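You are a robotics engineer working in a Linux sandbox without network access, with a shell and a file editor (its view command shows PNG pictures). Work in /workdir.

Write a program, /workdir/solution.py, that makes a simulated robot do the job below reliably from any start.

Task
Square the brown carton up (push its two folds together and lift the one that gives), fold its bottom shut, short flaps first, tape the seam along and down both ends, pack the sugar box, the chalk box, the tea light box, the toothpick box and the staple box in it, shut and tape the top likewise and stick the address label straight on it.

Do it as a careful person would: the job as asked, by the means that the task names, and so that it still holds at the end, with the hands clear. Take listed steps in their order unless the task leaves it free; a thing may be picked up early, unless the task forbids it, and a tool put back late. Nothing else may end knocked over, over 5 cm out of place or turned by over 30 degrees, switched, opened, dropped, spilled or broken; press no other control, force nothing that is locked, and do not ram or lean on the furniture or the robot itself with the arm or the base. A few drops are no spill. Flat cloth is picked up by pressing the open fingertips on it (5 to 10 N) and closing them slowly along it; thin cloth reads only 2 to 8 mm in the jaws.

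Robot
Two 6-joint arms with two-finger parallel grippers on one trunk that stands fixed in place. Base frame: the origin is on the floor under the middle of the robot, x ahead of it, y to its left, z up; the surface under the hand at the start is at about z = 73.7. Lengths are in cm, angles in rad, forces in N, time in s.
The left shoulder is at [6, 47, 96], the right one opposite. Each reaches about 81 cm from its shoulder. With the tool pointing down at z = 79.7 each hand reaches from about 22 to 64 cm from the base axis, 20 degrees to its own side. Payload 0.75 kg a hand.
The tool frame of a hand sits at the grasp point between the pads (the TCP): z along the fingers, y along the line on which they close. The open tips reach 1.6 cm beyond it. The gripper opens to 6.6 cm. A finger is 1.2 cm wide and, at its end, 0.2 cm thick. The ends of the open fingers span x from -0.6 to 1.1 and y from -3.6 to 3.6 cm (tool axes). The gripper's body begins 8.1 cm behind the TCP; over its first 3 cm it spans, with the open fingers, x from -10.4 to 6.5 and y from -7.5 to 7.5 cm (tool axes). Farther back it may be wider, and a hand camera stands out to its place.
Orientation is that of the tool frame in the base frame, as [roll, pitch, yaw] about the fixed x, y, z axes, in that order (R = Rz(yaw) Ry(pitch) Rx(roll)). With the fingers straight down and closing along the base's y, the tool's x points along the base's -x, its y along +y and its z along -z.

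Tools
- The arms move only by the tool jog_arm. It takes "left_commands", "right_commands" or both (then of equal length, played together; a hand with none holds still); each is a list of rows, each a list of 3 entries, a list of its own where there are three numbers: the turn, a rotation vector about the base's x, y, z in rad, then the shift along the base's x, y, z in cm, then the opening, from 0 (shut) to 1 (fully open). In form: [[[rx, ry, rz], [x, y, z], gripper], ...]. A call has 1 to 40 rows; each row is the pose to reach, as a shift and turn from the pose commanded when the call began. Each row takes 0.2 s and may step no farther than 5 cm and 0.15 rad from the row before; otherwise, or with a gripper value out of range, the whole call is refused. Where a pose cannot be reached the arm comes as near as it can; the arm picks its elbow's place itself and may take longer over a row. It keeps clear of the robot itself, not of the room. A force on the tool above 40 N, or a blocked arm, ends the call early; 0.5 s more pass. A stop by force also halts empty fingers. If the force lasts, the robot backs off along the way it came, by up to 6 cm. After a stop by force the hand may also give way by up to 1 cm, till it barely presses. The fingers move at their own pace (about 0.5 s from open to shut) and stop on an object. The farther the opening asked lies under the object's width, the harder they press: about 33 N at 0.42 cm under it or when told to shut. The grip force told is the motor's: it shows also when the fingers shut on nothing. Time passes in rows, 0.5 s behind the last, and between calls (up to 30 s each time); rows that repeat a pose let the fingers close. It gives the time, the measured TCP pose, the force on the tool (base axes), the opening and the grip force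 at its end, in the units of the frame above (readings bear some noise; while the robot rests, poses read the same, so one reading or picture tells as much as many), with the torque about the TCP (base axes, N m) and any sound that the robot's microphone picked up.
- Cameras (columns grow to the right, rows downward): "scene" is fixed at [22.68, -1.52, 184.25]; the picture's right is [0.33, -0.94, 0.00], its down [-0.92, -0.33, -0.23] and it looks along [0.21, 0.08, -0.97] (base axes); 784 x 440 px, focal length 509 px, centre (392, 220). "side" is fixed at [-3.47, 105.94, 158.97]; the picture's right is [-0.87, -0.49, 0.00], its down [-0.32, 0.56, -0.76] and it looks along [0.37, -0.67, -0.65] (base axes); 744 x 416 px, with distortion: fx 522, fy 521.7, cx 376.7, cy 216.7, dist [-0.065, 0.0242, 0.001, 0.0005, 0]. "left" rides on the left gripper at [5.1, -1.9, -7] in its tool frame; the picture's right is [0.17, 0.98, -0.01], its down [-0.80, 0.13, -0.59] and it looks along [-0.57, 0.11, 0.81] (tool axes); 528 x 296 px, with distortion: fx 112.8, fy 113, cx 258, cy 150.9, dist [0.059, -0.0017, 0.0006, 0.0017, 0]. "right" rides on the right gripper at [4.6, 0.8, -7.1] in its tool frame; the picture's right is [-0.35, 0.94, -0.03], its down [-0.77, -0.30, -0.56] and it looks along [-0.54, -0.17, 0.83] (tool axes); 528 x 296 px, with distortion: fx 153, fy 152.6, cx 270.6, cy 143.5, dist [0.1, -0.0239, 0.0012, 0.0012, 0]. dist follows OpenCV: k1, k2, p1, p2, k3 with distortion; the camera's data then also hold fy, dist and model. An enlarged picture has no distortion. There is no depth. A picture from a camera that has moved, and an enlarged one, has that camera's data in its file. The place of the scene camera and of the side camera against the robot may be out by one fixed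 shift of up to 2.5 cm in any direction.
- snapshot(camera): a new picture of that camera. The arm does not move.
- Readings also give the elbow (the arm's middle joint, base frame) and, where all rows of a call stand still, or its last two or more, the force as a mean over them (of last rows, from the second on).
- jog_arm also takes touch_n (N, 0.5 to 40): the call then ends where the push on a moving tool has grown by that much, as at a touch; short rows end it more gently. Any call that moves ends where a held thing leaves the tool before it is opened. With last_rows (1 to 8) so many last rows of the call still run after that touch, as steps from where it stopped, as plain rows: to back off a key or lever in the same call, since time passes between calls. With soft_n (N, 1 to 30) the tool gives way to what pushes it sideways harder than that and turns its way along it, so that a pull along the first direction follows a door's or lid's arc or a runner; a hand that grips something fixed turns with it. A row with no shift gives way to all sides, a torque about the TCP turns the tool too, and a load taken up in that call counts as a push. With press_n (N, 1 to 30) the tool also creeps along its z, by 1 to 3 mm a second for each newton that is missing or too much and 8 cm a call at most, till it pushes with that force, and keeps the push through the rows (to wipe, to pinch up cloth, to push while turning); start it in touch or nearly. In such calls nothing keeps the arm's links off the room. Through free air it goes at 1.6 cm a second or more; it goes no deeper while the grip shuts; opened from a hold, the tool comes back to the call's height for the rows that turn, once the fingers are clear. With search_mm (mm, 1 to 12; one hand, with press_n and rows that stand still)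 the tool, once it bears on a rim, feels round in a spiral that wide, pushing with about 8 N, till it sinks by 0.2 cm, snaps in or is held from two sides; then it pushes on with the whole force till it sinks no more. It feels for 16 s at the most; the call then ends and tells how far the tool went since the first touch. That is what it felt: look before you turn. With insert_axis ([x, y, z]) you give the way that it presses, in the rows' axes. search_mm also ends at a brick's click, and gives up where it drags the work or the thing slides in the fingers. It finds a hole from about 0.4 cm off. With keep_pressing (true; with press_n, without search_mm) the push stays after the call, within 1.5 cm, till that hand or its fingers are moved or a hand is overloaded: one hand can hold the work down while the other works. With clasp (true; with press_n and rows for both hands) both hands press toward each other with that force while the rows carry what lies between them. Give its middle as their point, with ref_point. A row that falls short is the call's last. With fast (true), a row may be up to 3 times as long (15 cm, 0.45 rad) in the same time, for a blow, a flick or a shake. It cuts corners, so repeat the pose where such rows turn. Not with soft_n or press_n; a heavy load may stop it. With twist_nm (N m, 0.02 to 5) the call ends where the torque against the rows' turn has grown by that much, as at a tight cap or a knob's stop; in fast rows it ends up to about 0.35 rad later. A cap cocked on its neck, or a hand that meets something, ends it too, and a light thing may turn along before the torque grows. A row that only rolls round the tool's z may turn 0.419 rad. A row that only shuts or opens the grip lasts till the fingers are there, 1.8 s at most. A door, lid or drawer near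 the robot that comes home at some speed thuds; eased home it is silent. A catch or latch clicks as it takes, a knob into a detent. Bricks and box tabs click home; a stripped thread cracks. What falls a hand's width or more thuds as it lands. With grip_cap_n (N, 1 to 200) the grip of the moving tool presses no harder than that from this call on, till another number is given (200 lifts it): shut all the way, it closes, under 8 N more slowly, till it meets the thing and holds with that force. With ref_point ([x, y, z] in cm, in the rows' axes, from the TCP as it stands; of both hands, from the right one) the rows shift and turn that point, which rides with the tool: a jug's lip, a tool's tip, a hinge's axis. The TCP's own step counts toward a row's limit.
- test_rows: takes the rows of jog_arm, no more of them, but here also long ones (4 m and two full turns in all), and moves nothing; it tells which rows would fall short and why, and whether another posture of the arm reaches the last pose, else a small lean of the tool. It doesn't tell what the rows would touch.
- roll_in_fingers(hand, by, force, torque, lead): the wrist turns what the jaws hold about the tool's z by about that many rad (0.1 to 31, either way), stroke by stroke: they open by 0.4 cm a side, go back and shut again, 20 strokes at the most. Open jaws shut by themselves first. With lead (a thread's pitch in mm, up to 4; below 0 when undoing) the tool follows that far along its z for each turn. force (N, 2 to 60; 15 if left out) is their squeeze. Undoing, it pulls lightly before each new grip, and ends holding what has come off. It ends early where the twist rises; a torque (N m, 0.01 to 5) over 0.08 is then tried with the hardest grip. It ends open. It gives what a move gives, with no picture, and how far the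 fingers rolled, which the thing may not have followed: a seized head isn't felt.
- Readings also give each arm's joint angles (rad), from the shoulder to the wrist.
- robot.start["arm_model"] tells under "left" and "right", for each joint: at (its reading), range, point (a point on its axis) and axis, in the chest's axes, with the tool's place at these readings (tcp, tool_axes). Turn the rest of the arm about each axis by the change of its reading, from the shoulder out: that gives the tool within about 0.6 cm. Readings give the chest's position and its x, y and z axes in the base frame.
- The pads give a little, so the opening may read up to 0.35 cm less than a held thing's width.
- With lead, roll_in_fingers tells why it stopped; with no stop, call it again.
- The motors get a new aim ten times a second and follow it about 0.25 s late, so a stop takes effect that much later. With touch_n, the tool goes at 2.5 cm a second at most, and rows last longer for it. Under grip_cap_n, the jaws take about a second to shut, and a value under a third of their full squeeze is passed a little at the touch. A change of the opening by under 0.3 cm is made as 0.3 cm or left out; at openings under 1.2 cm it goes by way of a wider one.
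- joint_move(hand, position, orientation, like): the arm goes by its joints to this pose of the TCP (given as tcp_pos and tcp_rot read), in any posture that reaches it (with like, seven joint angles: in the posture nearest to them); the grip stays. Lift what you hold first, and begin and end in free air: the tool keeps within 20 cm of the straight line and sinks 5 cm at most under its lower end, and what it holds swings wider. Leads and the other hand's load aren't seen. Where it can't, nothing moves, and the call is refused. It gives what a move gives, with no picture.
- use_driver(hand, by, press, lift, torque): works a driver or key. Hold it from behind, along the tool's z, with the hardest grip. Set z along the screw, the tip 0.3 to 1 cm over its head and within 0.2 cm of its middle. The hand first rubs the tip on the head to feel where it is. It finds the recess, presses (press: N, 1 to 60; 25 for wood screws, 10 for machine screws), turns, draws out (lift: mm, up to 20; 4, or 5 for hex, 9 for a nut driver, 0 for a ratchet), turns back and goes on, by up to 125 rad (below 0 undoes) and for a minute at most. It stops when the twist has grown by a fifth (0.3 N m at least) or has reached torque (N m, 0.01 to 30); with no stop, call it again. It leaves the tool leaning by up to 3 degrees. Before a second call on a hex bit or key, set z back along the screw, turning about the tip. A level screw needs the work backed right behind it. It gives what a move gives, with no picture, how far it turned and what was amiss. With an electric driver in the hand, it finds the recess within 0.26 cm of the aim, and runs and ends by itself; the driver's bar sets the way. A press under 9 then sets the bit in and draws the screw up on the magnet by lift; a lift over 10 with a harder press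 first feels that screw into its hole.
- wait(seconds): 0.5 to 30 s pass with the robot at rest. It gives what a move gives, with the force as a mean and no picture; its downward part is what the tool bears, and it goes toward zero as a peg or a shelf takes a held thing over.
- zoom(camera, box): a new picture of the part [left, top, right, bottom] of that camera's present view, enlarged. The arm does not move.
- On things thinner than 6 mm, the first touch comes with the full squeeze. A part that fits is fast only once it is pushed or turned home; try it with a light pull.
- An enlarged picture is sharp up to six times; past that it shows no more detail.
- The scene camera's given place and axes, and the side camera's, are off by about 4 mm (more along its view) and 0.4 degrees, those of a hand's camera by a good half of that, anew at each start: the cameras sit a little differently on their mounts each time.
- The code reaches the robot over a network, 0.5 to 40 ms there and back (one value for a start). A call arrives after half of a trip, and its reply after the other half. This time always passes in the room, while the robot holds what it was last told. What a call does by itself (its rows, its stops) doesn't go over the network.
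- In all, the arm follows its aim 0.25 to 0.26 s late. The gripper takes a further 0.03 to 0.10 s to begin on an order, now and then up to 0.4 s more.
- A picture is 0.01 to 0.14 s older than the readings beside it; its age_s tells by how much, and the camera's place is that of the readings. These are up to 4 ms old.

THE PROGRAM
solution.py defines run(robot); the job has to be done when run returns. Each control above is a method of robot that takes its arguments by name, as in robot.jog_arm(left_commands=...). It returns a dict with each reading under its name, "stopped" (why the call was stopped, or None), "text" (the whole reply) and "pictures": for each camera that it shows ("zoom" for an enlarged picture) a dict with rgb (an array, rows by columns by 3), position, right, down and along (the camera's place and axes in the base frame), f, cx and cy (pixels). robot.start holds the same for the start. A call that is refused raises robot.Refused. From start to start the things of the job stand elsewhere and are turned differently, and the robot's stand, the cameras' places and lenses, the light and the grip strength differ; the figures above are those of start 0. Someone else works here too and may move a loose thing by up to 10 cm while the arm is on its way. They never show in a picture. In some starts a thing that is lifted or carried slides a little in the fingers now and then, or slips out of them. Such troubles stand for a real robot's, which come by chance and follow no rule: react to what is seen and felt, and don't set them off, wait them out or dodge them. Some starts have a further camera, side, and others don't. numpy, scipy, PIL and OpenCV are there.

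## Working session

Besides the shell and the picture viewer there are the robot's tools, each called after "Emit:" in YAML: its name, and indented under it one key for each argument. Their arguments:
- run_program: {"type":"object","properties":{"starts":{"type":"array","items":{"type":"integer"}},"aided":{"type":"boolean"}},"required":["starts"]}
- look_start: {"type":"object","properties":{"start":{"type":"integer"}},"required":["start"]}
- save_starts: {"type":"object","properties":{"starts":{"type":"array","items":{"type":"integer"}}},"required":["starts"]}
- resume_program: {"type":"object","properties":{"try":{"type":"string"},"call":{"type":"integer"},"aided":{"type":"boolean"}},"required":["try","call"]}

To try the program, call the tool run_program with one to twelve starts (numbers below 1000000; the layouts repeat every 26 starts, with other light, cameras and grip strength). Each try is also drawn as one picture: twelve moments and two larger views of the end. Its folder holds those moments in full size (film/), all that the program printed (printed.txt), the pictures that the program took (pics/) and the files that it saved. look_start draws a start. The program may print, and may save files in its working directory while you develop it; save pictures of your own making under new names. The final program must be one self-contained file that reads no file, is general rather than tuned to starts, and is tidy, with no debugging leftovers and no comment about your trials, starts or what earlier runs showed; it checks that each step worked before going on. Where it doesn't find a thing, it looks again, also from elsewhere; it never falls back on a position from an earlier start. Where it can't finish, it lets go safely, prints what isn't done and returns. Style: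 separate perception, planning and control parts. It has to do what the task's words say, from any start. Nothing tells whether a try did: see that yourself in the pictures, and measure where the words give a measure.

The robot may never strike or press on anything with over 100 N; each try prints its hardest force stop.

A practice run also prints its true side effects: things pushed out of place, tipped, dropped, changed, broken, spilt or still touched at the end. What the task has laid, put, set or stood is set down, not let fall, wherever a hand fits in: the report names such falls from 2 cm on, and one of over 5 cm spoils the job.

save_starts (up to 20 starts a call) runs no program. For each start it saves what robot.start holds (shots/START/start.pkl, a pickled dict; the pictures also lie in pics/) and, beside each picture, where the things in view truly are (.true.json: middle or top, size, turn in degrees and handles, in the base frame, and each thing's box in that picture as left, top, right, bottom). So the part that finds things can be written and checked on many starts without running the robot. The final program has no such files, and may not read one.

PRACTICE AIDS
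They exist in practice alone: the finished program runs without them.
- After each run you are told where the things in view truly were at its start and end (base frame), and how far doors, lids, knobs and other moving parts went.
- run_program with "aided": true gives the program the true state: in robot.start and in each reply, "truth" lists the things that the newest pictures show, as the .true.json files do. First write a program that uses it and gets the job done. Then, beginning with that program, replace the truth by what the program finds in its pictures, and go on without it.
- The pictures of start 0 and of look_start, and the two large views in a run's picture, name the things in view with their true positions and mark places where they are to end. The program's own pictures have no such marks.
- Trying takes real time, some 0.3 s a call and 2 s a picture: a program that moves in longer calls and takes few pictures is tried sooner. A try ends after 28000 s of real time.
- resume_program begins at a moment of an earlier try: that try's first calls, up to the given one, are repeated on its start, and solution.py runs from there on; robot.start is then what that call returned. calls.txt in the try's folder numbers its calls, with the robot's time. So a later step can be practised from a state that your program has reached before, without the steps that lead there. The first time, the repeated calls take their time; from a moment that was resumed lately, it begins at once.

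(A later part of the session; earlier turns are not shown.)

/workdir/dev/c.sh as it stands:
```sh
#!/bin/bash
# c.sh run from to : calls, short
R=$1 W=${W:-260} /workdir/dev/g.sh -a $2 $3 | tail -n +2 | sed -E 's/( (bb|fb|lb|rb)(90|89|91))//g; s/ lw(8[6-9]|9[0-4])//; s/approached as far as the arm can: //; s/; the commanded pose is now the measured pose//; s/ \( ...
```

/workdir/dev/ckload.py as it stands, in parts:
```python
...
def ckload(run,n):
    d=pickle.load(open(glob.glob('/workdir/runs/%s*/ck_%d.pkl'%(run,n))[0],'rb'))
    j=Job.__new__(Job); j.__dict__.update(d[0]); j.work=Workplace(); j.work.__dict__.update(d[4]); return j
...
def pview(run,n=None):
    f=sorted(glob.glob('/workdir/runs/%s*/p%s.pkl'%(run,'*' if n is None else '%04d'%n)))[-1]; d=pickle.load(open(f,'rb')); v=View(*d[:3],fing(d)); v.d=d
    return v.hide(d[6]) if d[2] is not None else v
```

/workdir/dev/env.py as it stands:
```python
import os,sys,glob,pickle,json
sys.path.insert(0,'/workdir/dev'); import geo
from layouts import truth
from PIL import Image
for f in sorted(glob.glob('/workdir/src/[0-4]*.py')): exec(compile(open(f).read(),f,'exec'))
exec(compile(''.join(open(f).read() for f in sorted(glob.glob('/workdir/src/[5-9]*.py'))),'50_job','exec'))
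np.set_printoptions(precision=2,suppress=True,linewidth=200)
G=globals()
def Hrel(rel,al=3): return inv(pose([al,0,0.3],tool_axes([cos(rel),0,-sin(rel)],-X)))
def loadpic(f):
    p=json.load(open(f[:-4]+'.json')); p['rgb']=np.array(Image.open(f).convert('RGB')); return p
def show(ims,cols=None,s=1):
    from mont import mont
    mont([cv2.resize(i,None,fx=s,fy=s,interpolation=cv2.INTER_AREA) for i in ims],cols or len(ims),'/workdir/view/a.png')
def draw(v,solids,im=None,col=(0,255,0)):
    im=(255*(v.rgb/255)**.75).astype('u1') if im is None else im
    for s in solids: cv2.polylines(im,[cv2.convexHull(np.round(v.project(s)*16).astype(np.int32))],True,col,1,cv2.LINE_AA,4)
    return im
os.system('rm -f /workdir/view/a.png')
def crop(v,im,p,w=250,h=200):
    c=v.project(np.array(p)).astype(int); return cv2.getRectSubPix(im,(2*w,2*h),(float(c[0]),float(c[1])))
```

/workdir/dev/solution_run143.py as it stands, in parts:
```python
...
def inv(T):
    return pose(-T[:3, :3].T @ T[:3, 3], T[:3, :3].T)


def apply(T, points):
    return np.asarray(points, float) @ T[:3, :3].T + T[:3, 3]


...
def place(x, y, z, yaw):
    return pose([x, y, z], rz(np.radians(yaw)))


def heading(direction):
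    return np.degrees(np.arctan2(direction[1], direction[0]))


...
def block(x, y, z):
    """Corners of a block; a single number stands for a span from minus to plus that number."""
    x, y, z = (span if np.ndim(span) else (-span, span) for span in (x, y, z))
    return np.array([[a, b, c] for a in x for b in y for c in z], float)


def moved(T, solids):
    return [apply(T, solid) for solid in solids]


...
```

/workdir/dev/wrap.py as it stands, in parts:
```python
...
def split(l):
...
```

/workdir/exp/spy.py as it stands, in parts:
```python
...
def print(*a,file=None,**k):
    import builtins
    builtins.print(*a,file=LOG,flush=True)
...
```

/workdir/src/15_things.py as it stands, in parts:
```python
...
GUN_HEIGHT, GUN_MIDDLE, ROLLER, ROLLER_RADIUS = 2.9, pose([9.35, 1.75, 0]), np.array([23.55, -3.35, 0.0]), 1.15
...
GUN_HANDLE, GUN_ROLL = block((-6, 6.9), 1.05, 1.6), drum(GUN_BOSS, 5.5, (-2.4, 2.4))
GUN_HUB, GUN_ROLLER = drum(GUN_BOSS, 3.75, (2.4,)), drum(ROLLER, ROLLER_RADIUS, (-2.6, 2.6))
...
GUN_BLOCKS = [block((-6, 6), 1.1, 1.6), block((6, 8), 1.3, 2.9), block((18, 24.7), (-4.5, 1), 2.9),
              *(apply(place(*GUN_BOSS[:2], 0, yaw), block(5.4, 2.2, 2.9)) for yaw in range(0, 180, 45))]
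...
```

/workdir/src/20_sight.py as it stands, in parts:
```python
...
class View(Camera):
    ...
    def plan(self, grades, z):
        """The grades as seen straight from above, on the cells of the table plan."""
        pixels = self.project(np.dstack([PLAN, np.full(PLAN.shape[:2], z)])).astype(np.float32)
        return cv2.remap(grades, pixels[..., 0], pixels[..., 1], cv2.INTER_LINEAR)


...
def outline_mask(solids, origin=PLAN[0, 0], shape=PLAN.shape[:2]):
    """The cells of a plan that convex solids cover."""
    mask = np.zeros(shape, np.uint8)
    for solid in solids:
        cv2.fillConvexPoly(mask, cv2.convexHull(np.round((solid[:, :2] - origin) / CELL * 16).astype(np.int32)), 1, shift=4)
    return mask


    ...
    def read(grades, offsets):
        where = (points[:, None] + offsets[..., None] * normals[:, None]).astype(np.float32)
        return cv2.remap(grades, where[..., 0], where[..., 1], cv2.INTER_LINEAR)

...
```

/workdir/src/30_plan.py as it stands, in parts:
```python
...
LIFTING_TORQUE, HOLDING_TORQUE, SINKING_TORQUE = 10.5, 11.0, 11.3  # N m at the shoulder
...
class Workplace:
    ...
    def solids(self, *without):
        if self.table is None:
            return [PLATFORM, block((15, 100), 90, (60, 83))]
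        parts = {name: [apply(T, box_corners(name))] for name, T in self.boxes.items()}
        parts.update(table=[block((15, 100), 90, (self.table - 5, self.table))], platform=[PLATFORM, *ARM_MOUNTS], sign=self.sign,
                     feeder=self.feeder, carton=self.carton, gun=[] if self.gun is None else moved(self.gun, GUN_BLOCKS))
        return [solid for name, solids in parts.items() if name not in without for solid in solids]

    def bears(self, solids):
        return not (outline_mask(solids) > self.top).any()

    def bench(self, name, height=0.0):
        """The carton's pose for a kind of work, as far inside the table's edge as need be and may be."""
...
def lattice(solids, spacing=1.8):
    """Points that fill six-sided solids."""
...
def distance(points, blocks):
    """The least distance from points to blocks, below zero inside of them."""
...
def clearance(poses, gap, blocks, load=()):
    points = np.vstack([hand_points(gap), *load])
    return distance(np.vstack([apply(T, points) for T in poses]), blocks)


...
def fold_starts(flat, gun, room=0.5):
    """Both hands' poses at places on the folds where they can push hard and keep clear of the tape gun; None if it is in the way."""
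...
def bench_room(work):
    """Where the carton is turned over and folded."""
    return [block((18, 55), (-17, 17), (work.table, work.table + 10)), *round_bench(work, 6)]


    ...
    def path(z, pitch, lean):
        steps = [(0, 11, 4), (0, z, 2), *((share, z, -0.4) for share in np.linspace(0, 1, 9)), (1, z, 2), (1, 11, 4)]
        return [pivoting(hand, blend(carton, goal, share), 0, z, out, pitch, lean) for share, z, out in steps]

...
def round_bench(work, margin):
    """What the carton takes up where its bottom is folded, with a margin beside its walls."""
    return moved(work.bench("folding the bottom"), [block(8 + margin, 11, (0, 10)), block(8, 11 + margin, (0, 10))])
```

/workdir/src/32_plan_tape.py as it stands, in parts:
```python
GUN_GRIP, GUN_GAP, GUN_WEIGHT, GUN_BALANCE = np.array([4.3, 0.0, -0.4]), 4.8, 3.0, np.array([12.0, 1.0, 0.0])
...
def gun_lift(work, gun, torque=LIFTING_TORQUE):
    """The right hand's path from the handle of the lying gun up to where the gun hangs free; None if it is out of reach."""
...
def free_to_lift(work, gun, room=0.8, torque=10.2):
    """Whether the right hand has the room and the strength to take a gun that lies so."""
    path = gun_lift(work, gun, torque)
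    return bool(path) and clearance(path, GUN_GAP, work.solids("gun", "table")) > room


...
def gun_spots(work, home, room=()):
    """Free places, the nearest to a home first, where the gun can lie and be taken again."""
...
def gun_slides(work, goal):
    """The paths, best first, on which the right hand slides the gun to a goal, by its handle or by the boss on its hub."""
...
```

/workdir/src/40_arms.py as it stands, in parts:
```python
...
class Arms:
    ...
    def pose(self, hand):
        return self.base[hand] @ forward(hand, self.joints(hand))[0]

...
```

View /workdir/runs/160_start1055/film.png

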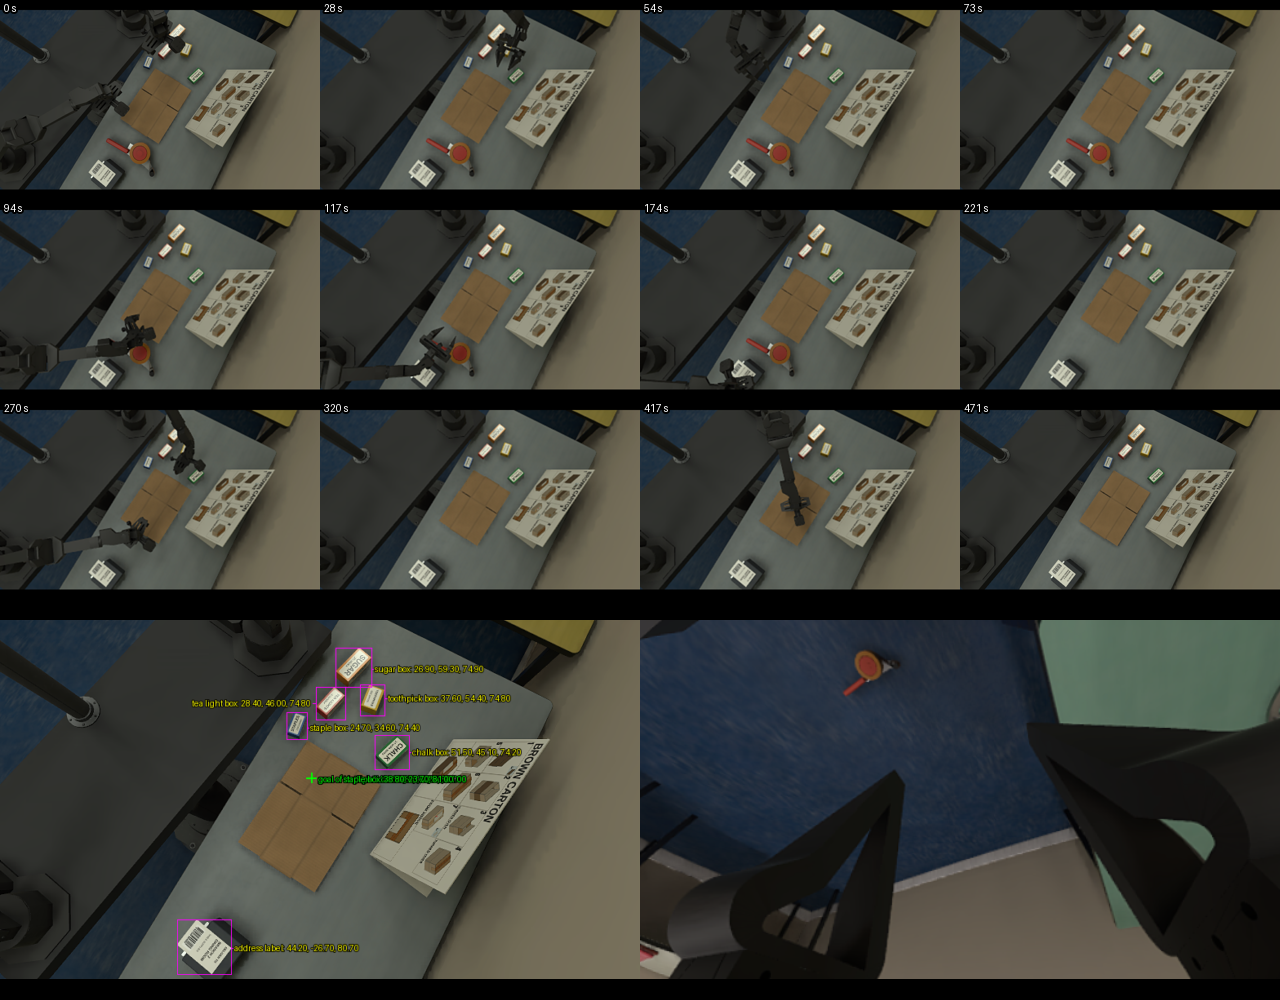

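```bash
cd /workdir && cat dev/ckload.py; grep -n "def find_table" -B1 -A32 src/20_sight.py; grep -n "class Sight" -A62 src/20_sight.py; grep -n "def gun_spots" -A26 src/32_plan_tape.py; dev/c.sh 160_start1055 70 116 | cut -c1-170
```

```text
exec(open('/workdir/dev/env.py').read())
def ckload(run,n):
    d=pickle.load(open(glob.glob('/workdir/runs/%s*/ck_%d.pkl'%(run,n))[0],'rb'))
    j=Job.__new__(Job); j.__dict__.update(d[0]); j.work=Workplace(); j.work.__dict__.update(d[4]); return j
def fing(d):
    h=min(HANDS,key=lambda h:np.linalg.norm(d[7][h][:3,3]-d[0]['position'])); return moved(d[7][h],hand_solids(d[5][h+'_opening'])[:2]) if d[2] is None else ()
def pview(run,n=None):
    f=sorted(glob.glob('/workdir/runs/%s*/p%s.pkl'%(run,'*' if n is None else '%04d'%n)))[-1]; d=pickle.load(open(f,'rb')); v=View(*d[:3],fing(d)); v.d=d
    return v.hide(d[6]) if d[2] is not None else v
381-
382:def find_table(view, table, things):
383-    """The cells of the plan that lie on the table top, parts of which the things on it may cut off."""
384-    lit = (view.plan(view.colour["table"] * (view.light > 0.75), table) > 0.5) & (PLAN[..., 0] > 18)
385-    covered = cv2.dilate(view.plan(view.paint(things), table), np.ones((13, 13))) > 0
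386-    return outline_mask([PLAN[largest_patch(lit | covered) > covered]])
387-
388-
389-def find_sign(view, table, top):
390-    """A block over the instruction sign, if one stands at the back of the table."""
391-    white = ndimage.binary_fill_holes(view.plan(view.colour["white"], table) * top * (PLAN[..., 0] > 55) > 0.3)
392-    cells = PLAN[largest_patch(white)].astype(np.float32)
393-    if len(cells) * CELL ** 2 < 80:
394-        return []
395-    yaw = wrap(cv2.minAreaRect(cells)[2], 90)
396-    back, along = (cells @ rz(np.radians(yaw))[:2, :2]).T
397-    foot = along[back < back.min() + 3]
398-    return [apply(place(0, 0, table, yaw) @ pose(back.min() * X, rot(Y, 22)), block((0, 8), (foot.min(), foot.max()), (0, 26)))]
399-
400-
401-class Sight:
402-    """Takes the pictures."""
403-
404-    def __init__(self, robot, arms):
405-        self.robot, self.arms, self.picture, self.correction = robot, arms, robot.start["pictures"]["scene"], pose()
406-        self.grey, self.hand_greys = None, both(lambda _: [])
407-        self.frames = both(lambda hand: [0, 0, *robot.start["pictures"][hand]["rgb"].shape[1::-1]])
408-
409-    def from_hand(self, hand):
410-        """A hand camera's view. Where little of the table shows in it, the camera's earlier views tell the table's grey."""
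411-        arms, picture = self.arms, self.robot.zoom(camera=hand, box=self.frames[hand])["pictures"]["zoom"]
412-        correction, greys = arms.camera_correction(hand), self.hand_greys[hand]
413-        greys.append(View(picture, correction, fingers=moved(arms.pose(hand), hand_solids(arms.opening(hand))[:2])).grey)
414-        usual = np.median(greys, axis=0)
401:class Sight:
402-    """Takes the pictures."""
403-
404-    def __init__(self, robot, arms):
405-        self.robot, self.arms, self.picture, self.correction = robot, arms, robot.start["pictures"]["scene"], pose()
406-        self.grey, self.hand_greys = None, both(lambda _: [])
407-        self.frames = both(lambda hand: [0, 0, *robot.start["pictures"][hand]["rgb"].shape[1::-1]])
408-
409-    def from_hand(self, hand):
410-        """A hand camera's view. Where little of the table shows in it, the camera's earlier views tell the table's grey."""
411-        arms, picture = self.arms, self.robot.zoom(camera=hand, box=self.frames[hand])["pictures"]["zoom"]
412-        correction, greys = arms.camera_correction(hand), self.hand_greys[hand]
413-        greys.append(View(picture, correction, fingers=moved(arms.pose(hand), hand_solids(arms.opening(hand))[:2])).grey)
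414-        usual = np.median(greys, axis=0)
415-        return View(picture, correction, np.clip(greys[-1], 0.8 * usual, 1.2 * usual))
416-
417-    def overview(self):
418-        """A scene view of the whole table, whose grey the following views go by."""
419-        self.grey = None
420-        view = self.look([block((22, 86), (-72, 66), (74, 78))], 0, 0.1)
421-        self.grey = view.grey
422-        return view
423-
424-    def look(self, points, margin=5.0, detail=0.12):
425-        """A scene view of the points and a margin, with so many cm to a pixel at most, pieced together if need be."""
426-        camera, size = Camera(self.picture, self.correction), np.array(self.picture["rgb"].shape[1::-1])
427-        points = np.vstack(points)
428-        per_cm, pixels = camera.focal / np.linalg.norm(points.mean(axis=0) - camera.position), camera.project(points)
429-        low = np.clip(pixels.min(axis=0) - margin * per_cm, 0, size - 20)
430-        high = np.clip(pixels.max(axis=0) + margin * per_cm, low + 20, size)
431-        scale = np.clip(max(1 / (per_cm * detail), np.min(size / (high - low + 5))), 1, 6)
432-        tile, extent = np.round(size / scale), tuple(np.ceil((high - low) * scale).astype(int).tolist())
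433-        centre = (camera.centre + 0.5 - low) * scale
434-        whole = dict(self.picture, rgb=np.zeros((*extent[::-1], 3), np.uint8), f=camera.focal * scale, cx=centre[0], cy=centre[1])
435-        counts = np.ceil((high - low) / (tile - 3)).astype(int)
436-        for index in np.ndindex(*counts):
437-            corner = np.clip(np.round(low + (high - low) * (np.array(index) + 0.5) / counts - tile / 2), 0, size - tile)
438-            part = self.robot.zoom(camera="scene", box=[int(edge) for edge in (*corner, *(corner + tile))])["pictures"]["zoom"]
439-            k = whole["f"] / part["f"]
440-            onto = [[k, 0, whole["cx"] - 0.5 - k * (part["cx"] - 0.5)], [0, k, whole["cy"] - 0.5 - k * (part["cy"] - 0.5)]]
441-            cv2.warpAffine(np.ascontiguousarray(part["rgb"]), np.array(onto), extent, whole["rgb"],
442-                           borderMode=cv2.BORDER_TRANSPARENT)
443-        return View(whole, self.correction, self.grey).hide(self.arms.solids())
102:def gun_spots(work, home, room=()):
103-    """Free places, the nearest to a home first, where the gun can lie and be taken again."""
104-    points, blocks = lattice(GUN_BLOCKS, 2.5), work.solids("gun", "table")
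105-    options = sorted(product(range(-24, 19, 2), range(-36, 13, 2), range(-60, 61, 12)),
106-                     key=lambda how: np.hypot(*how[:2]) + abs(how[2]) / 8)
107-    for x, y, turn in options:
108-        spot = pose([x, y, 0]) @ home @ GUN_MIDDLE @ place(0, 0, 0, turn) @ inv(GUN_MIDDLE)
109-        if distance(apply(spot, points), blocks) > 0.8 and distance(apply(spot, points), work.carton + list(room)) > 1.5 \
110-                and work.bears(moved(spot, [GUN_ROLL, GUN_ROLLER])) and free_to_lift(work, spot) \
111-                and clearance(gun_lift(work, spot), GUN_GAP, work.carton) > 2.5:
112-            yield spot
113-
114-
115-def tearing_off(tool, carton):
116-    """The right hand's way up from the carton's second end and back over it, on which the outstretched arm need not rise."""
117-    wrist = apply(tool, -HAND_LENGTH * Z)
118-    path = [pose(wrist, rot(carton[:3, 1], -angle)) @ pose(-wrist) @ tool for angle in range(8, 41, 8)]
119-    return path + [swung("right", path[-1], -by * carton[:3, 1]) for by in (5, 10, 15)]
120-
121-
122-def last_leg(work, carton, hold, room, torque):
123-    """Points from over the seam's end round the edge and down the end wall; None if the hand lacks the room or the strength."""
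124-    for skew, lean in product((4, 8, 12, 16), (96, 91, 86)):
125-        leg = [(11, ON_LID + 1.2, 14, 0), (13.6, 7.2, 60, skew), (ON_WALL + 1, 5, lean, skew), (ON_WALL, 5, lean, skew),
126-               (ON_WALL, 1.8, lean, skew)]
127-        path = [carton @ rolling(*point) @ hold for point in [(-1, ON_LID, 10, 0), *leg]]
128-        if clearance([raised(path[-1], -0.6)], 2.0, work.solids("carton", "gun"), gun_load(hold)) > room \
#77 r [50.4 -26 90.7] e [6.7 -13.6 8.4] F [-2 -2 0] o 4.8 | C[43 25.5 73.3] -85 0
#78 r [43.7 -12.2 82.5] e [0 .2 .2] F [-3 -3 2] o 4.8 | lw2 C[43 25.5 73.3] -85 0
#79 r [43.7 -12.2 82.2] e [0 .2 -.1] F [-4 -3 0] o 4.8 | lw2 C[43 25.5 73.3] -85 0
#81 r [44.9 -12.1 76.1] e [0 -.1 -.1] F [-3 -4 2] o 4.8 | C[43 25.5 73.3] -85 0
#82 r [45.2 -12.2 74.3] e [0 -.2 -.1] F [-3 -3 2] o 4.8 | C[43 25.5 73.3] -85 0
#83 r [45.4 -12.1 74.3] e [.1 -.1 -.1] F [-4 -4 1] o 2.2 | C[43 25.5 73.3] -85 0
#84 r [56.1 -12 100.5] e [0 -.1 -.6] F [1 0 -7] o 2.2 | C[43 25.5 73.3] -85 0
Trying again: there is no free place for the tape gun.
#85 l [10.2 75.5 105.8] e [-.1 -.1 -.1] F [1 4 2] o 6.6 r [56 -12.1 100.4] e [-.1 -.2 -.1] F [-2 -3 -4] o 2.2 | C[43 25.5 73.3] -85 0
#86 l [10.2 75.5 105.8] e [-.1 -.1 -.1] F [1 4 1] o 6.6 | C[43 25.5 73.3] -85 0
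#87 r [52.4 -12.6 105.2] e [.1 -.1 -.6] F [2 1 -7] o 2.2 | C[43 25.5 73.3] -85 0
#88 r [43.4 -31.3 114.9] e [0 -0 -.8] F [5 2 -4] o 2.2 | C[43 25.5 73.3] -85 0
#89 r [42.1 -31.6 106.5] e [-.2 .2 -.2] F [-4 -2 -7] o 2.2 | C[43 25.5 73.3] -85 0
#90 r [10 -75.9 105.9] e [0 .1 -.1] F [0 -5 -3] o 2.2 | C[43 25.5 73.3] -85 0
#103 l [37.7 45 102.5] e [0 0 .1] F [0 0 3] o 6.6 | lw2 C[43 25.5 73.3] -85 0
#105 l [10 76 106.2] e [0 -0 .2] F [0 2 -1] o 6.6 | C[43 25.5 73.3] -85 0
#106 l [37.7 15 102.7] e [-.1 0 .3] F [-4 4 -3] o 6.6 | lw2 C[43 25.5 73.3] -85 0
#108 l [10.1 76.1 106.1] e [.1 .1 .1] F [1 4 3] o 6.6 | C[43 25.5 73.3] -85 0
#109 r [37.5 -45.1 102.2] e [-.3 -.1 -.2] F [-1 1 -2] o 2.2 | C[43 25.5 73.3] -85 0
#111 r [10.2 -76.1 106.1] e [.2 -.1 .1] F [1 -2 -6] o 2.2 | C[43 25.5 73.3] -85 0
#112 l [42.2 36.8 80.3] e [-.1 .1 -.2] F [1 -1 2] o .0 r [46.3 2.7 81.9] e [-.2 .5 .6] F [-3 -3 1] o 6.6 | lw2 C[43 25.5 73.3] -85 0
 !112 heard: thud, thud
#115 l [42.3 36.7 74] e [0 0 0] F [-3 0 2] o .0 r [46.2 2.3 75.2] e [-.2 0 .3] F [0 1 3] o 6.6 | lw2 C[43 25.5 73.3] -85 0
#116 l [42.3 36.7 73.7] e [0 0 0] F [-3 0 3] o .0 r [46.1 2.1 74.5] e [-.4 -.2 0] F [-4 -4 3] o 6.6 | lw2 C[43 25.5 73.3] -85 0
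```

```bash
cd /workdir && sed -n 1,100p src/32_plan_tape.py; sed -n 1,110p src/20_sight.py; ls runs/160_start1055/ | grep -E '^(p00[67]|ck)'
```

```text
GUN_GRIP, GUN_GAP, GUN_WEIGHT, GUN_BALANCE = np.array([4.3, 0.0, -0.4]), 4.8, 3.0, np.array([12.0, 1.0, 0.0])
TAPING_HOLD = pose([5.2, 0, 0], tool_axes([cos(100), 0, -sin(100)], -X))
ON_WALL, ON_LID = HALF_LENGTH + BOARD + ROLLER_RADIUS, LID + ROLLER_RADIUS


def gun_grip(angle, yaw=0, aside=0.0):
    """The tool's pose in the gun's frame, with the fingers at an angle to the way from the handle to the roller."""
    return pose(GUN_GRIP + 0.15 * aside * Y, rot(X, -7 * aside) @ rot(Z, yaw) @ tool_axes([cos(angle), 0, -sin(angle)], -X))


def gun_lift(work, gun, torque=LIFTING_TORQUE):
    """The right hand's path from the handle of the lying gun up to where the gun hangs free; None if it is out of reach."""
    def path(aside, angle, yaw):
        grip, hanging = gun @ gun_grip(angle, yaw, aside), raised(gun @ pose(3 * aside * Y) @ gun_grip(60, yaw), 12)
        return [grip, blend(grip, hanging, 0.5), hanging, raised(hanging, 14)]

    paths = [path(*how) for how in product((0, 1, -1, 1.8, -1.8), (80, 60), (0, 6, -6, 12, -12))]
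    paths = [path
             for path in paths if reachable("right", path, (GUN_WEIGHT / 2, TIP), torque=torque - 0.3) and handy("right", path[0])
             and reachable("right", path[-1:], gun_burden(gun_grip(25)), torque=torque)]
    return max(paths, key=lambda path: min(0.9, clearance(path[:3], GUN_GAP, work.solids("gun", "table"))), default=None)


def free_to_lift(work, gun, room=0.8, torque=10.2):
    """Whether the right hand has the room and the strength to take a gun that lies so."""
    path = gun_lift(work, gun, torque)
    return bool(path) and clearance(path, GUN_GAP, work.solids("gun", "table")) > room


def aloft(bearing, pitch):
    """The right hand high over the table, pitched up from pointing down toward its bracket's bearing."""
    return pose([42, -32, 106 + pitch / 9], rot(Z, bearing) @ rot(Y, -pitch) @ DOWN)


def rolling(y, z, lean, skew=0):
    """The gun in the carton's frame, its roller over the seam and its handle leaning toward +y."""
    return at([0, y, z], rot(Y, skew) @ rot(X, -lean) @ np.column_stack([-Z, -Y, -X]), ROLLER)


def rolled(*points):
    """Poses of the gun, in fine steps, through points that each give y, z, lean and skew."""
    steps = [np.linspace(a, b, int(abs(b[2] - a[2]) / 9) + 2)[1:] for a, b in zip(points, points[1:])]
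    return [rolling(*point) for point in np.vstack([points[:1], *steps])]


def first_leg(work, carton, hold, room, torque):
    """Points up the end wall at which the tape begins, with the gun as square to it as may be; None if the hand lacks the room."""
    for lean, skew in product((-80, -66, -61), (0, 7, 14)):
        leg = [(-ON_WALL, 2.5 + up, max(-80, lean - 2.5 * up), skew) for up in (0, 1.8, 3.5)]
        guns = [carton @ pose(-back * Y) @ rolling(*point) for point in leg for back in (0, 1.8)]
        if apply(guns[0], GUN_ROLL)[:, 2].min() > work.table + 0.7 \
                and reachable("right", [gun @ hold for gun in guns], gun_burden(hold), torque=torque) \
                and clearance([gun @ hold for gun in guns], 2.0, work.solids("carton", "table", "gun"), gun_load(hold)) > room:
            return leg
    return None


def seam_hold(carton):
    """The open left hand's path down till a fingertip is on each long flap, near the seam's end, and its path away."""
    def paths(yaw):
        held = at([0, 7.5, LID], rot(Z, yaw) @ tool_axes([0, -1, -1], -Z), [-0.6, 0, 1.6])
        return [[carton @ pose([0, y, up]) @ held for y, up in way]
                for way in (((0, 10), (0, 5), (0, 2), (0, -0.4)), np.linspace((0, 1.5), (8, 12), 5))]

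    return max(map(paths, (-22, -26, -30, -14, -6)), key=lambda ways: min(0.06, best_margin("left", ways[0] + ways[1])))


def wall_push(out, up=0.0):
    """The open left hand with its fingertips at the end wall."""
    return at([0, HALF_LENGTH + BOARD + out, up + 1.5], tool_axes([0, -sin(28), -cos(28)], Z), [-0.6, 0, 1.6])


def lid_hold(carton, up, aside=5.8):
    """The shut left hand on the far long flap, leaning away from the seam and, the farther off the carton is, toward its shoulder."""
    slant = np.interp(np.linalg.norm((carton[:3, 3] - SHOULDER["left"])[:2]), [69, 75], [34, 48])
    R = rot(Y, 23 + slant / 2) @ tool_axes([0, -sin(slant), -cos(slant)],
                                           Z) @ rot(Z, 27)  # on edge: a flat fingertip cuts into the card
    return carton @ at([aside, 1 + aside, LID + up], R, [1.1, 0, 1.6])


def gun_burden(hold):
    return GUN_WEIGHT, apply(inv(hold), GUN_BALANCE)


def gun_load(hold):
    return [apply(inv(hold), lattice(GUN_BLOCKS, 3))]


def dangling_load(tool):
    """The points, in the tool's frame, of a gun that may have swung straight down from the fingers."""
    return [lattice([block(4, 4, (-20.5, 0))], 4) @ tool[:3, :3]]


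def crowds_bench(work, gun, spare=0.0):
    """Whether the lying gun, or the hand that takes it, would meet the carton at its bench."""
    return distance(apply(gun, lattice(GUN_BLOCKS, 2.5)), round_bench(work, 0)) < 2 + spare \
        or distance(apply(gun, [GUN_GRIP]), round_bench(work, 0)) < 11 + 2 * spare



# ====================================================================================================
# Perception
# ====================================================================================================

HUES = {"red": (-14, 14), "orange": (17, 36), "yellow": (35, 60), "green": (85, 160), "blue": (200, 240)}


def ramp(values, low, high):
    return np.clip((values - low) / (high - low), 0, 1).astype(np.float32)


class Camera:
    def __init__(self, picture, correction):
        self.position = apply(correction, picture["position"])
        self.axes = np.array([picture["right"], picture["down"], picture["along"]]) @ correction[:3, :3].T
        self.focal, self.centre = picture["f"], np.array([picture["cx"], picture["cy"]]) - 0.5

    def project(self, points):
        seen = (np.asarray(points) - self.position) @ self.axes.T
        return self.centre + self.focal * seen[..., :2] / np.maximum(seen[..., 2:], 1)


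class View(Camera):
    """A picture with its camera, each pixel graded by how much it looks like each colour of the workplace."""

    def __init__(self, picture, correction=pose(), grey=None, fingers=()):
        super().__init__(picture, correction)
        self.rgb = cv2.GaussianBlur(picture["rgb"].astype(np.float32), (0, 0), 0.7)
        self.shape = self.rgb.shape[:2]
        self.open = picture["rgb"].any(axis=2).astype(np.float32)
        self.grey = self.table_grey(self.paint(fingers)) if grey is None else grey
        hue, depth, light = cv2.split(cv2.cvtColor(self.rgb / self.grey, cv2.COLOR_RGB2HSV))

        def tint(low, high, least, strength=depth):
            return ramp(np.abs(wrap(hue - (low + high) / 2)), (high - low) / 2 + 3, (high - low) / 2 - 1) \
                * ramp(strength, least - 0.06, least + 0.06) * ramp(light, 0.2, 0.35)

        pale, under_glare = ramp(depth, 0.29, 0.19), depth * np.maximum(light, 1)
        self.light, self.depth = light, depth
        self.tinge = {name: tint(*span, 0.22, under_glare) for name, span in HUES.items()}
        self.colour = {"red": tint(*HUES["red"], 0.35, under_glare), "amber": tint(17, 58, 0.54),
                       "brown": tint(19, 44, 0.25, under_glare),
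                       "white": pale * ramp(light, 1.2, 1.45), "dark": ramp(depth, 0.35, 0.25) * ramp(light, 0.75, 0.6),
                       "grey": ramp(depth, 0.35, 0.25) * ramp(light, 1.35, 0.75),
                       "table": pale * ramp(light, 0.6, 0.78) * ramp(light, 1.45, 1.2)}

    def table_grey(self, covered):
        """The colour of the table top, which fills most of the space in front of the robot."""
        points = np.array([[x, y, 74.0] for x in range(28, 70) for y in range(-55, 55)])
        points = points[(points - self.position) @ self.axes[2] > 1]
        points = points[np.linalg.norm(points - self.position, axis=1) < 15 + 2 * (self.position[2] - 74)]
        columns, rows = self.project(points).round().astype(int).T
        shown = (columns >= 0) & (columns < self.shape[1]) & (rows >= 0) & (rows < self.shape[0])
        shown[shown] = covered[rows[shown], columns[shown]] == 0
        pixels = self.rgb[rows[shown], columns[shown]] if shown.sum() > 30 else self.rgb[covered == 0]
        depth = np.ptp(pixels, axis=1) / (pixels.max(axis=1) + 1)
        pixels = pixels[depth <= max(0.25, np.percentile(depth, 10))] + 0.5
        light = pixels.mean(axis=1)
        grey = np.median(pixels[(light >= np.percentile(light, 40)) & (light <= np.percentile(light, 80))], axis=0)
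        for _ in range(2):
            off = np.maximum(np.ptp(pixels / grey, axis=1) / 0.2, np.abs((pixels / grey).mean(axis=1) - 1) / 0.3)
            grey = np.median(pixels[off <= max(1, off.min())], axis=0)
        return grey

    def panels(self, colour, within=()):
        """Grades what is white, and also what is pale and ringed by a colour: a box's printed panel in the shade.

        Within the given solids, the ring may have gaps.
        """
        frame = (self.tinge[colour] > 0.5).astype(np.uint8)
        if (frame * self.paint(within)).any():
            cv2.fillConvexPoly(frame, cv2.convexHull(cv2.findNonZero(frame * self.paint(within))), 1)
        mirrored = np.vstack([frame[::-1], frame])  # closes a ring that the picture's upper edge cuts
        ringed = ndimage.binary_fill_holes(mirrored)[len(frame):] * (1 - self.tinge[colour])
        return np.maximum(self.colour["white"], 0.8 * ringed * ramp(self.depth, 0.29, 0.19) * ramp(self.light, 0.7, 0.9))

    def paint(self, solids):
        """The pixels that convex solids cover."""
        mask = np.zeros(self.shape, np.uint8)
        for solid in solids:
            cv2.fillConvexPoly(mask, cv2.convexHull(np.round(self.project(solid) * 16).astype(np.int32)), 1, shift=4)
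        return mask

    def hide(self, solids, margin=0.7):
        """Marks what lies behind these solids as unseen."""
        self.open = self.open * (1 - self.paint([(solid[:, None] + block(*[margin] * 3)).reshape(-1, 3) for solid in solids]))
        return self

    def share(self, grades, solids):
        return cv2.mean(grades, self.paint(solids))[0]

    def total(self, grades, solids):
        mask = self.paint(solids)
        return cv2.mean(grades, mask)[0] * cv2.countNonZero(mask)

    def plan(self, grades, z):
        """The grades as seen straight from above, on the cells of the table plan."""
        pixels = self.project(np.dstack([PLAN, np.full(PLAN.shape[:2], z)])).astype(np.float32)
        return cv2.remap(grades, pixels[..., 0], pixels[..., 1], cv2.INTER_LINEAR)


CELL = 0.25
PLAN = np.dstack(np.meshgrid(np.arange(10, 90, CELL), np.arange(-80, 80, CELL)))


def outline_mask(solids, origin=PLAN[0, 0], shape=PLAN.shape[:2]):
    """The cells of a plan that convex solids cover."""
    mask = np.zeros(shape, np.uint8)
ck_70.pkl
p0061.pkl
p0064.pkl
p0070.pkl
p0076.pkl
```

```bash
cd /workdir && cat > /tmp/a.py <<'P'
exec(open('/workdir/dev/ckload.py').read())
import collections,time
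j=ckload('160_start1055',70); w=j.work; v=pview('160_start1055',70)
im=np.dstack([v.plan(v.rgb[...,k],w.table) for k in range(3)]).clip(0,255).astype('u1')
for m,c in ((w.top,(0,255,0)),(outline_mask(w.sign),(255,0,0)),(outline_mask(w.feeder),(255,255,0)),(outline_mask(bench_room(w)),(0,0,255))):
    cv2.drawContours(im,cv2.findContours(m,cv2.RETR_LIST,cv2.CHAIN_APPROX_NONE)[0],-1,c,1)
print(w.gun.round(2), w.label[:3,3])
for f in sorted(glob.glob('/workdir/runs/1[2-6]*_start*')):
    n=int(f.split('start')[1])
    if n%26==1055%26: print(f,[os.path.basename(x) for x in glob.glob(f+'/ck_*')])
room=[apply(j.flat, block(1.5, (-24, -17), (0, 10)))]+bench_room(w)
points, blocks = lattice(GUN_BLOCKS, 2.5), w.solids("gun", "table"); C=collections.Counter(); t=time.time()
for x,y,turn in product(range(-24, 19, 2), range(-60, 13, 2), range(-96, 97, 12)):
    spot = pose([x, y, 0]) @ w.gun @ GUN_MIDDLE @ place(0, 0, 0, turn) @ inv(GUN_MIDDLE)
    if distance(apply(spot, points), blocks) <= 0.8: C['blocks']+=1
    elif distance(apply(spot, points), w.carton + list(room)) <= 1.5: C['room']+=1
    elif not w.bears(moved(spot, [GUN_ROLL, GUN_ROLLER])): C['bears']+=1
    elif not free_to_lift(w,spot): C['lift']+=1
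    else: C['ok']+=1; print((x,y,turn),end='') if C['ok']%5==1 else 0
print(C,time.time()-t)
show([np.ascontiguousarray(np.rot90(im)[:,::-1])],1,1.3)
P
python3 /tmp/a.py
```

```text
[[  0.99  -0.16   0.    40.31]
 [  0.16   0.99   0.   -12.95]
 [  0.     0.     1.    76.34]
 [  0.     0.     0.     1.  ]] [ 43.83 -27.07  80.99]
/workdir/runs/124_start15 ['ck_442.pkl', 'ck_392.pkl', 'ck_248.pkl', 'ck_541.pkl', 'ck_165.pkl', 'ck_594.pkl', 'ck_621.pkl', 'ck_106.pkl', 'ck_65.pkl']
/workdir/runs/138_start41 ['ck_183.pkl', 'ck_253.pkl', 'ck_68.pkl']
/workdir/runs/139_start67 ['ck_181.pkl', 'ck_817.pkl', 'ck_772.pkl', 'ck_502.pkl', 'ck_552.pkl', 'ck_331.pkl', 'ck_66.pkl', 'ck_715.pkl', 'ck_118.pkl']
/workdir/runs/140_start1003 ['ck_64.pkl', 'ck_144.pkl', 'ck_206.pkl']
/workdir/runs/148_start1029 ['ck_64.pkl', 'ck_504.pkl', 'ck_557.pkl', 'ck_710.pkl', 'ck_732.pkl', 'ck_276.pkl', 'ck_187.pkl', 'ck_658.pkl', 'ck_124.pkl']
/workdir/runs/152_start1055 []
/workdir/runs/160_start1055 ['ck_70.pkl']
(-14, -26, 96)Counter({'blocks': 6774, 'bears': 5630, 'room': 1248, 'lift': 185, 'ok': 1}) 14.509997367858887
```

View /workdir/view/a.png

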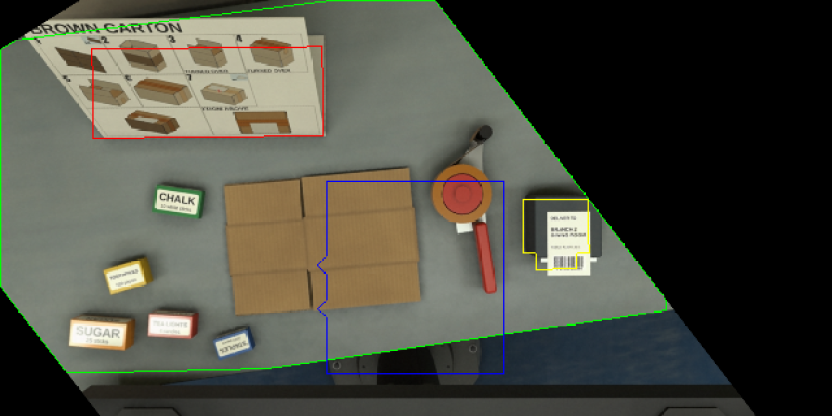

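```bash
cd /workdir && sed -n 128,201p src/32_plan_tape.py; grep -n "def label_room" -A8 src/33_plan_label.py; cat > /tmp/a.py <<'P'
exec(open('/workdir/dev/ckload.py').read())
import collections,time
def m(w,gun): return np.round([distance(apply(gun, lattice(GUN_BLOCKS, 2.5)), round_bench(w, 0)), distance(apply(gun, [GUN_GRIP]), round_bench(w, 0))],1)
for r,ns in (('124_start15',(65,106,248)),('138_start41',(68,183)),('139_start67',(66,118,331)),('140_start1003',(64,144)),('148_start1029',(64,124,276,658)),('160_start1055',(70,))):
    for n in ns:
        j=ckload(r,n); w=j.work; print(r,n,w.gun[:2,3].round(1),round(heading(w.gun[:3,0])),m(w,w.gun),w.bench('folding the bottom')[:2,3].round(1),free_to_lift(w,w.gun),free_to_lift(w,w.gun,.2,LIFTING_TORQUE))
k=0
for s in gun_spots(w,w.gun):
    if m(w,s)[1]>9 and m(w,s)[0]>1: k+=1; print(s[:2,3].round(1),round(heading(s[:3,0])),m(w,s),bool(fold_starts(j.flat,s,1.3)),len(list(gun_slides(w,s)))) if k<25 else 0
print(k)
P
python3 /tmp/a.py
```

```text
        if clearance([raised(path[-1], -0.6)], 2.0, work.solids("carton", "gun"), gun_load(hold)) > room \
                and reachable("right", path, gun_burden(hold), torque=torque):
            return leg
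    return None


def finishing_place(work, carton, hold, at_a_pinch=False):
    """The nearest place to which the carton can be pushed so that the gun reaches down its second end; None if there is none."""
    def workable(goal):
        return distance(apply(goal, body), others) > 1.2 and clearance([lid_hold(goal, 0)], 0.0, others) > 1 \
            and reachable("left", [lid_hold(goal, 3), lid_hold(goal, -2, 2)]) \
            and reachable("right", [pivoting("right", goal, 0, 2.5, 4, 50, 12)], margin=0.1)

    body, others = lattice([block(8, 11, LID)], 3), work.solids("carton", "table", "gun")
    goals = [carton @ pose(rot(Z, curve * far / 2) @ (-far * Y), rot(Z, curve * far))
             for curve, far in product((0, -0.3, 0.3, -0.6, 0.6), range(2, 39))]
    limits = [(1.5, 10.2), (1.5, 10.5), (1.5, 10.8)] + at_a_pinch * [(0.9, 10.8), (0.9, HOLDING_TORQUE)]
    return next((goal for limit, goal in product(limits, filter(workable, goals)) if last_leg(work, goal, hold, *limit)), None)


def starting_places(work, carton):
    """Places for the carton, the handiest first, at which the tape can be begun and from which it can be finished."""
    def grid(ys, xs, yaws):
        return [place(x, y, carton[2, 3], yaw) for y, x, yaw in product(ys, xs, yaws)]

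    def free(T):
        return distance(apply(T, body), work.solids("carton", "table")) > 1.5 and work.bears([drum(T[:2, 3], 4.5, (0,))])

    body = lattice([block(8, 11, LID)], 3)
    places = sorted(grid((1, 3.3, 5.6, 8), (36.8, 38.5), (45, 40, 35, 52, 59)), key=lambda T: apart(T, carton)) \
        + grid(range(-5, 9, 2), (40.5, 42.5), (45, 40, 35, 52)) + grid(range(10, 25, 2), (37, 34), (45, 40, 35, 30))
    for T in chain([carton], filter(free, places)):
        room, torque = (1.5, 10.75) if T is carton else (2.5, LIFTING_TORQUE)
        if first_leg(work, T, TAPING_HOLD, room, torque) and finishing_place(work, T, TAPING_HOLD) is not None:
            yield T


def inward_lift(work, gun, path):
    """The lifting path with the gun nearly level and, as far as the table under it is free, slanting away from the table's edge."""
    points, blocks = apply(gun, lattice(GUN_BLOCKS, 2.5)), work.solids("gun", "table")
    drifts = sorted((far * rot(Z, bearing) @ X for far, bearing in product((14, 10, 6, 3), range(-75, 76, 15))),
                    key=lambda drift: -drift[0])
    drifts = [drift for drift in drifts
              if all(distance(points + share * drift, blocks) > min(1.5, distance(points, blocks)) for share in (0.2, 0.5, 1))]
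    for drift, tilt in product(drifts + [0 * X], (20, 0)):
        slanted = [pose(share * drift) @ T @ nudged(0, 0, 0, 0, tilt * min(1, 3 * share), 0)
                   for T, share in zip(path, (0, 0.1, 0.4, 1))]
        steps = [blend(A, B, share) for A, B in zip(slanted, slanted[1:]) for share in (0.25, 0.5, 0.75, 1)]
        if reachable("right", steps, gun_burden(gun_grip(30)), 0.22, 10) and clearance(slanted[1:], 2.0, blocks) > 1.5:
            return slanted
    return path


def gun_tracks(work, goal):
    """Free ways over the table, the straightest first, along which the gun can slide to a goal."""
    points, blocks, shares = lattice(GUN_BLOCKS, 2.5), work.solids("gun", "table"), np.linspace(0, 1, 13)
    straight = [blend(work.gun @ GUN_MIDDLE, goal @ GUN_MIDDLE, share) @ inv(GUN_MIDDLE) for share in shares]
    for bulge in sorted(product(range(-12, 13, 4), range(-12, 13, 4), [0]), key=np.linalg.norm):
        track = [pose(np.multiply(bulge, 4 * share * (1 - share))) @ T for share, T in zip(shares, straight)]
        rooms = [distance(apply(T, points), blocks) for T in track]
        if min(rooms) > min(1.2, rooms[0], rooms[-1]) - 0.1 and work.bears([apply(track[6], GUN_HUB)]):
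            yield track


def gun_slides(work, goal):
    """The paths, best first, on which the right hand slides the gun to a goal, by its handle or by the boss on its hub."""
    by_handle = [gun_grip(angle, 0, aside) for aside, angle in product((0, 1, -1), (80, 60))]
    by_boss = [at(GUN_BOSS - 0.35 * Z, rot(Z, turn) @ rot(Y, -pitch) @ DOWN, TIP + pitch / 35 * X)
               for pitch, turn in product((0, 10, 20), range(0, 360, 30))]
    for (margin, holds), track in product(((0.15, by_handle + by_boss), (0.02, by_handle)), islice(gun_tracks(work, goal), 4)):
        for hold in holds:
            path = [backed(track[0] @ hold, 7), *(T @ hold for T in track), backed(track[-1] @ hold, 7)]
            if reachable("right", path, margin=margin) and clearance(path, GUN_GAP, work.solids("gun", "table")) > 0.6:
                yield path
31:def label_room(work, carton, goal):
32-    """Where the carton and the right hand will pass till the label is on."""
33-    poses = sliding(work, "right", carton, goal)[1:-1:3] + peeling(work.label, label_grips(work, goal)[0])[1:3]
34-    return [apply(blend(carton, goal, share), block(9, 12, LID))
35-            for share in (0.3, 0.6, 1)] + [part for T in poses for part in moved(T, hand_solids(3))]
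36-
37-
38-def dabbing(x, up):
39-    """The left hand over a place along the laid label."""
124_start15 65 [ 43.7 -32.1] 10 [17.1 21. ] [36.8  1. ] True True
124_start15 106 [ 43.7 -32.1] 10 [17.1 21. ] [36.8  1. ] True True
124_start15 248 [ 43.7 -32.1] 10 [17.1 21. ] [36.8  1. ] True True
138_start41 68 [ 40.5 -13. ] 9 [-0.1  4.1] [36.8  1. ] True True
138_start41 183 [ 40.5 -13. ] 9 [-0.1  4.1] [36.8  1. ] True True
139_start67 66 [ 40.5 -12.6] 9 [-0.4  3.7] [36.8  1. ] True True
139_start67 118 [ 43.9 -16.4] 7 [3.6 9. ] [36.8  1. ] True True
139_start67 331 [ 55.8 -34.2] 57 [16.4 26.4] [36.8  1. ] True True
140_start1003 64 [ 40.6 -13.3] 9 [0.2 4.3] [36.8  1. ] True True
140_start1003 144 [ 51.1 -18.8] 2 [ 8.2 16.1] [36.8  1. ] False True
148_start1029 64 [ 49.4 -36.4] 10 [24.1 27.5] [36.8  1. ] True True
148_start1029 124 [ 49.4 -36.4] 10 [24.1 27.5] [36.8  1. ] True True
148_start1029 276 [ 49.4 -36.4] 10 [24.1 27.5] [36.8  1. ] True True
148_start1029 658 [ 55.1 -36.6] -26 [23.4 32.9] [36.8  1. ] True True
160_start1055 70 [ 40.3 -13. ] 9 [-0.2  3.9] [36.8  1. ] True True
[ 44.3 -17. ] 9 [4.3 9.5] True 17
[ 45.2 -16.7] 21 [4.6 9.2] True 21
[ 46.3 -15. ] 9 [2.7 9.5] True 24
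[ 46.3 -17. ] 9 [ 4.6 10.9] True 7
[ 47.2 -14.7] 21 [4.1 9.2] True 21
[ 47.2 -16.7] 21 [ 5.9 10.6] True 12
[ 48.3 -15. ] 9 [ 4.  10.9] True 18
[ 57.6 -31.1] 69 [12.9 24.6] True 0
[ 57.6 -33.1] 69 [14.3 26. ] True 0
[ 25.9 -29.6] 45 [ 1.8 17.3] True 32
[ 24.  -11.6] -51 [ 3.2 10.4] True 0
[ 29.7 -32.5] 57 [ 1.4 17.9] True 25
[ 24.  -13.6] -51 [ 4.9 11.8] True 0
[ 24.  -15.6] -51 [ 6.8 13.2] True 0
[ 24.  -17.6] -51 [ 8.7 14.6] True 0
[ 24.  -19.6] -51 [10.7 16.1] True 0
[ 24.  -21.6] -51 [12.6 17.5] True 0
17
```

```bash
cd /workdir && cat > /tmp/a.py <<'P'
exec(open('/workdir/dev/ckload.py').read())
def m(w,gun): return np.round([distance(apply(gun, lattice(GUN_BLOCKS, 2.5)), round_bench(w, 0)), distance(apply(gun, [GUN_GRIP]), round_bench(w, 0))],1)
j=ckload('160_start1055',70); w=j.work
points, blocks = lattice(GUN_BLOCKS, 2.5), w.solids("gun", "table")
for x,y,turn in product(range(6, 15, 2), range(-8, 0, 2), range(-12, 25, 12)):
    s = pose([x, y, 0]) @ w.gun @ GUN_MIDDLE @ place(0, 0, 0, turn) @ inv(GUN_MIDDLE)
    if distance(apply(s, points), blocks)>.8 and m(w,s)[1]>11 and m(w,s)[0]>2:
        c=[round(clearance(p, GUN_GAP, blocks),1) if (p:=gun_lift(w,s,t)) else None for t in (10.2,10.35,10.5,11)]
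        print(x,y,turn,m(w,s),w.bears(moved(s, [GUN_ROLL, GUN_ROLLER])),c)
P
python3 /tmp/a.py
```

```text
6 -6 -12 [ 3.4 11.3] False [np.float64(0.6), np.float64(0.6), np.float64(0.6), np.float64(0.6)]
8 -6 -12 [ 4.4 12.7] False [np.float64(0.1), np.float64(0.2), np.float64(0.4), np.float64(0.7)]
8 -4 -12 [ 3.  11.3] False [np.float64(0.9), np.float64(0.9), np.float64(0.9), np.float64(0.9)]
8 -4 0 [ 5.5 12.3] False [np.float64(0.4), np.float64(0.8), np.float64(1.1), np.float64(1.1)]
8 -2 12 [ 6.9 12. ] True [np.float64(0.5), np.float64(1.0), np.float64(1.0), np.float64(1.0)]
10 -6 -12 [ 5.8 14.1] False [np.float64(-0.2), np.float64(0.3), np.float64(0.4), np.float64(0.7)]
10 -4 -12 [ 4.4 12.7] False [np.float64(0.4), np.float64(0.7), np.float64(0.7), np.float64(0.9)]
10 -4 0 [ 6.9 13.8] False [np.float64(-0.3), np.float64(0.5), np.float64(1.2), np.float64(1.2)]
10 -2 -12 [ 3.  11.3] False [np.float64(0.1), np.float64(0.7), np.float64(1.2), np.float64(2.2)]
10 -2 0 [ 5.4 12.3] True [np.float64(0.1), np.float64(0.7), np.float64(1.0), np.float64(1.2)]
10 -2 12 [ 8.3 13.4] True [np.float64(-0.5), np.float64(-0.1), np.float64(0.4), np.float64(1.9)]
12 -6 -12 [ 7.2 15.6] False [np.float64(-0.6), np.float64(1.1), np.float64(1.1), np.float64(0.9)]
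12 -4 -12 [ 5.8 14.1] False [np.float64(-0.3), np.float64(-0.2), np.float64(1.1), np.float64(1.2)]
12 -4 0 [ 8.3 15.2] False [np.float64(-0.5), np.float64(-0.3), np.float64(0.0), np.float64(2.2)]
12 -2 -12 [ 4.4 12.7] False [np.float64(-0.1), np.float64(0.3), np.float64(0.3), np.float64(2.8)]
12 -2 0 [ 6.9 13.8] False [np.float64(-0.2), np.float64(-0.2), np.float64(-0.0), np.float64(2.5)]
14 -6 -12 [ 8.6 17. ] False [np.float64(-0.2), np.float64(-0.1), np.float64(-0.1), np.float64(2.8)]
14 -4 -12 [ 7.2 15.6] False [np.float64(-0.1), np.float64(-0.1), np.float64(0.5), np.float64(2.4)]
14 -4 0 [ 9.7 16.6] False [None, np.float64(-0.1), np.float64(0.4), np.float64(2.7)]
14 -2 -12 [ 5.8 14.1] False [None, np.float64(0.9), np.float64(0.9), np.float64(1.1)]
14 -2 0 [ 8.3 15.2] False [None, None, np.float64(-1.0), np.float64(1.1)]
```

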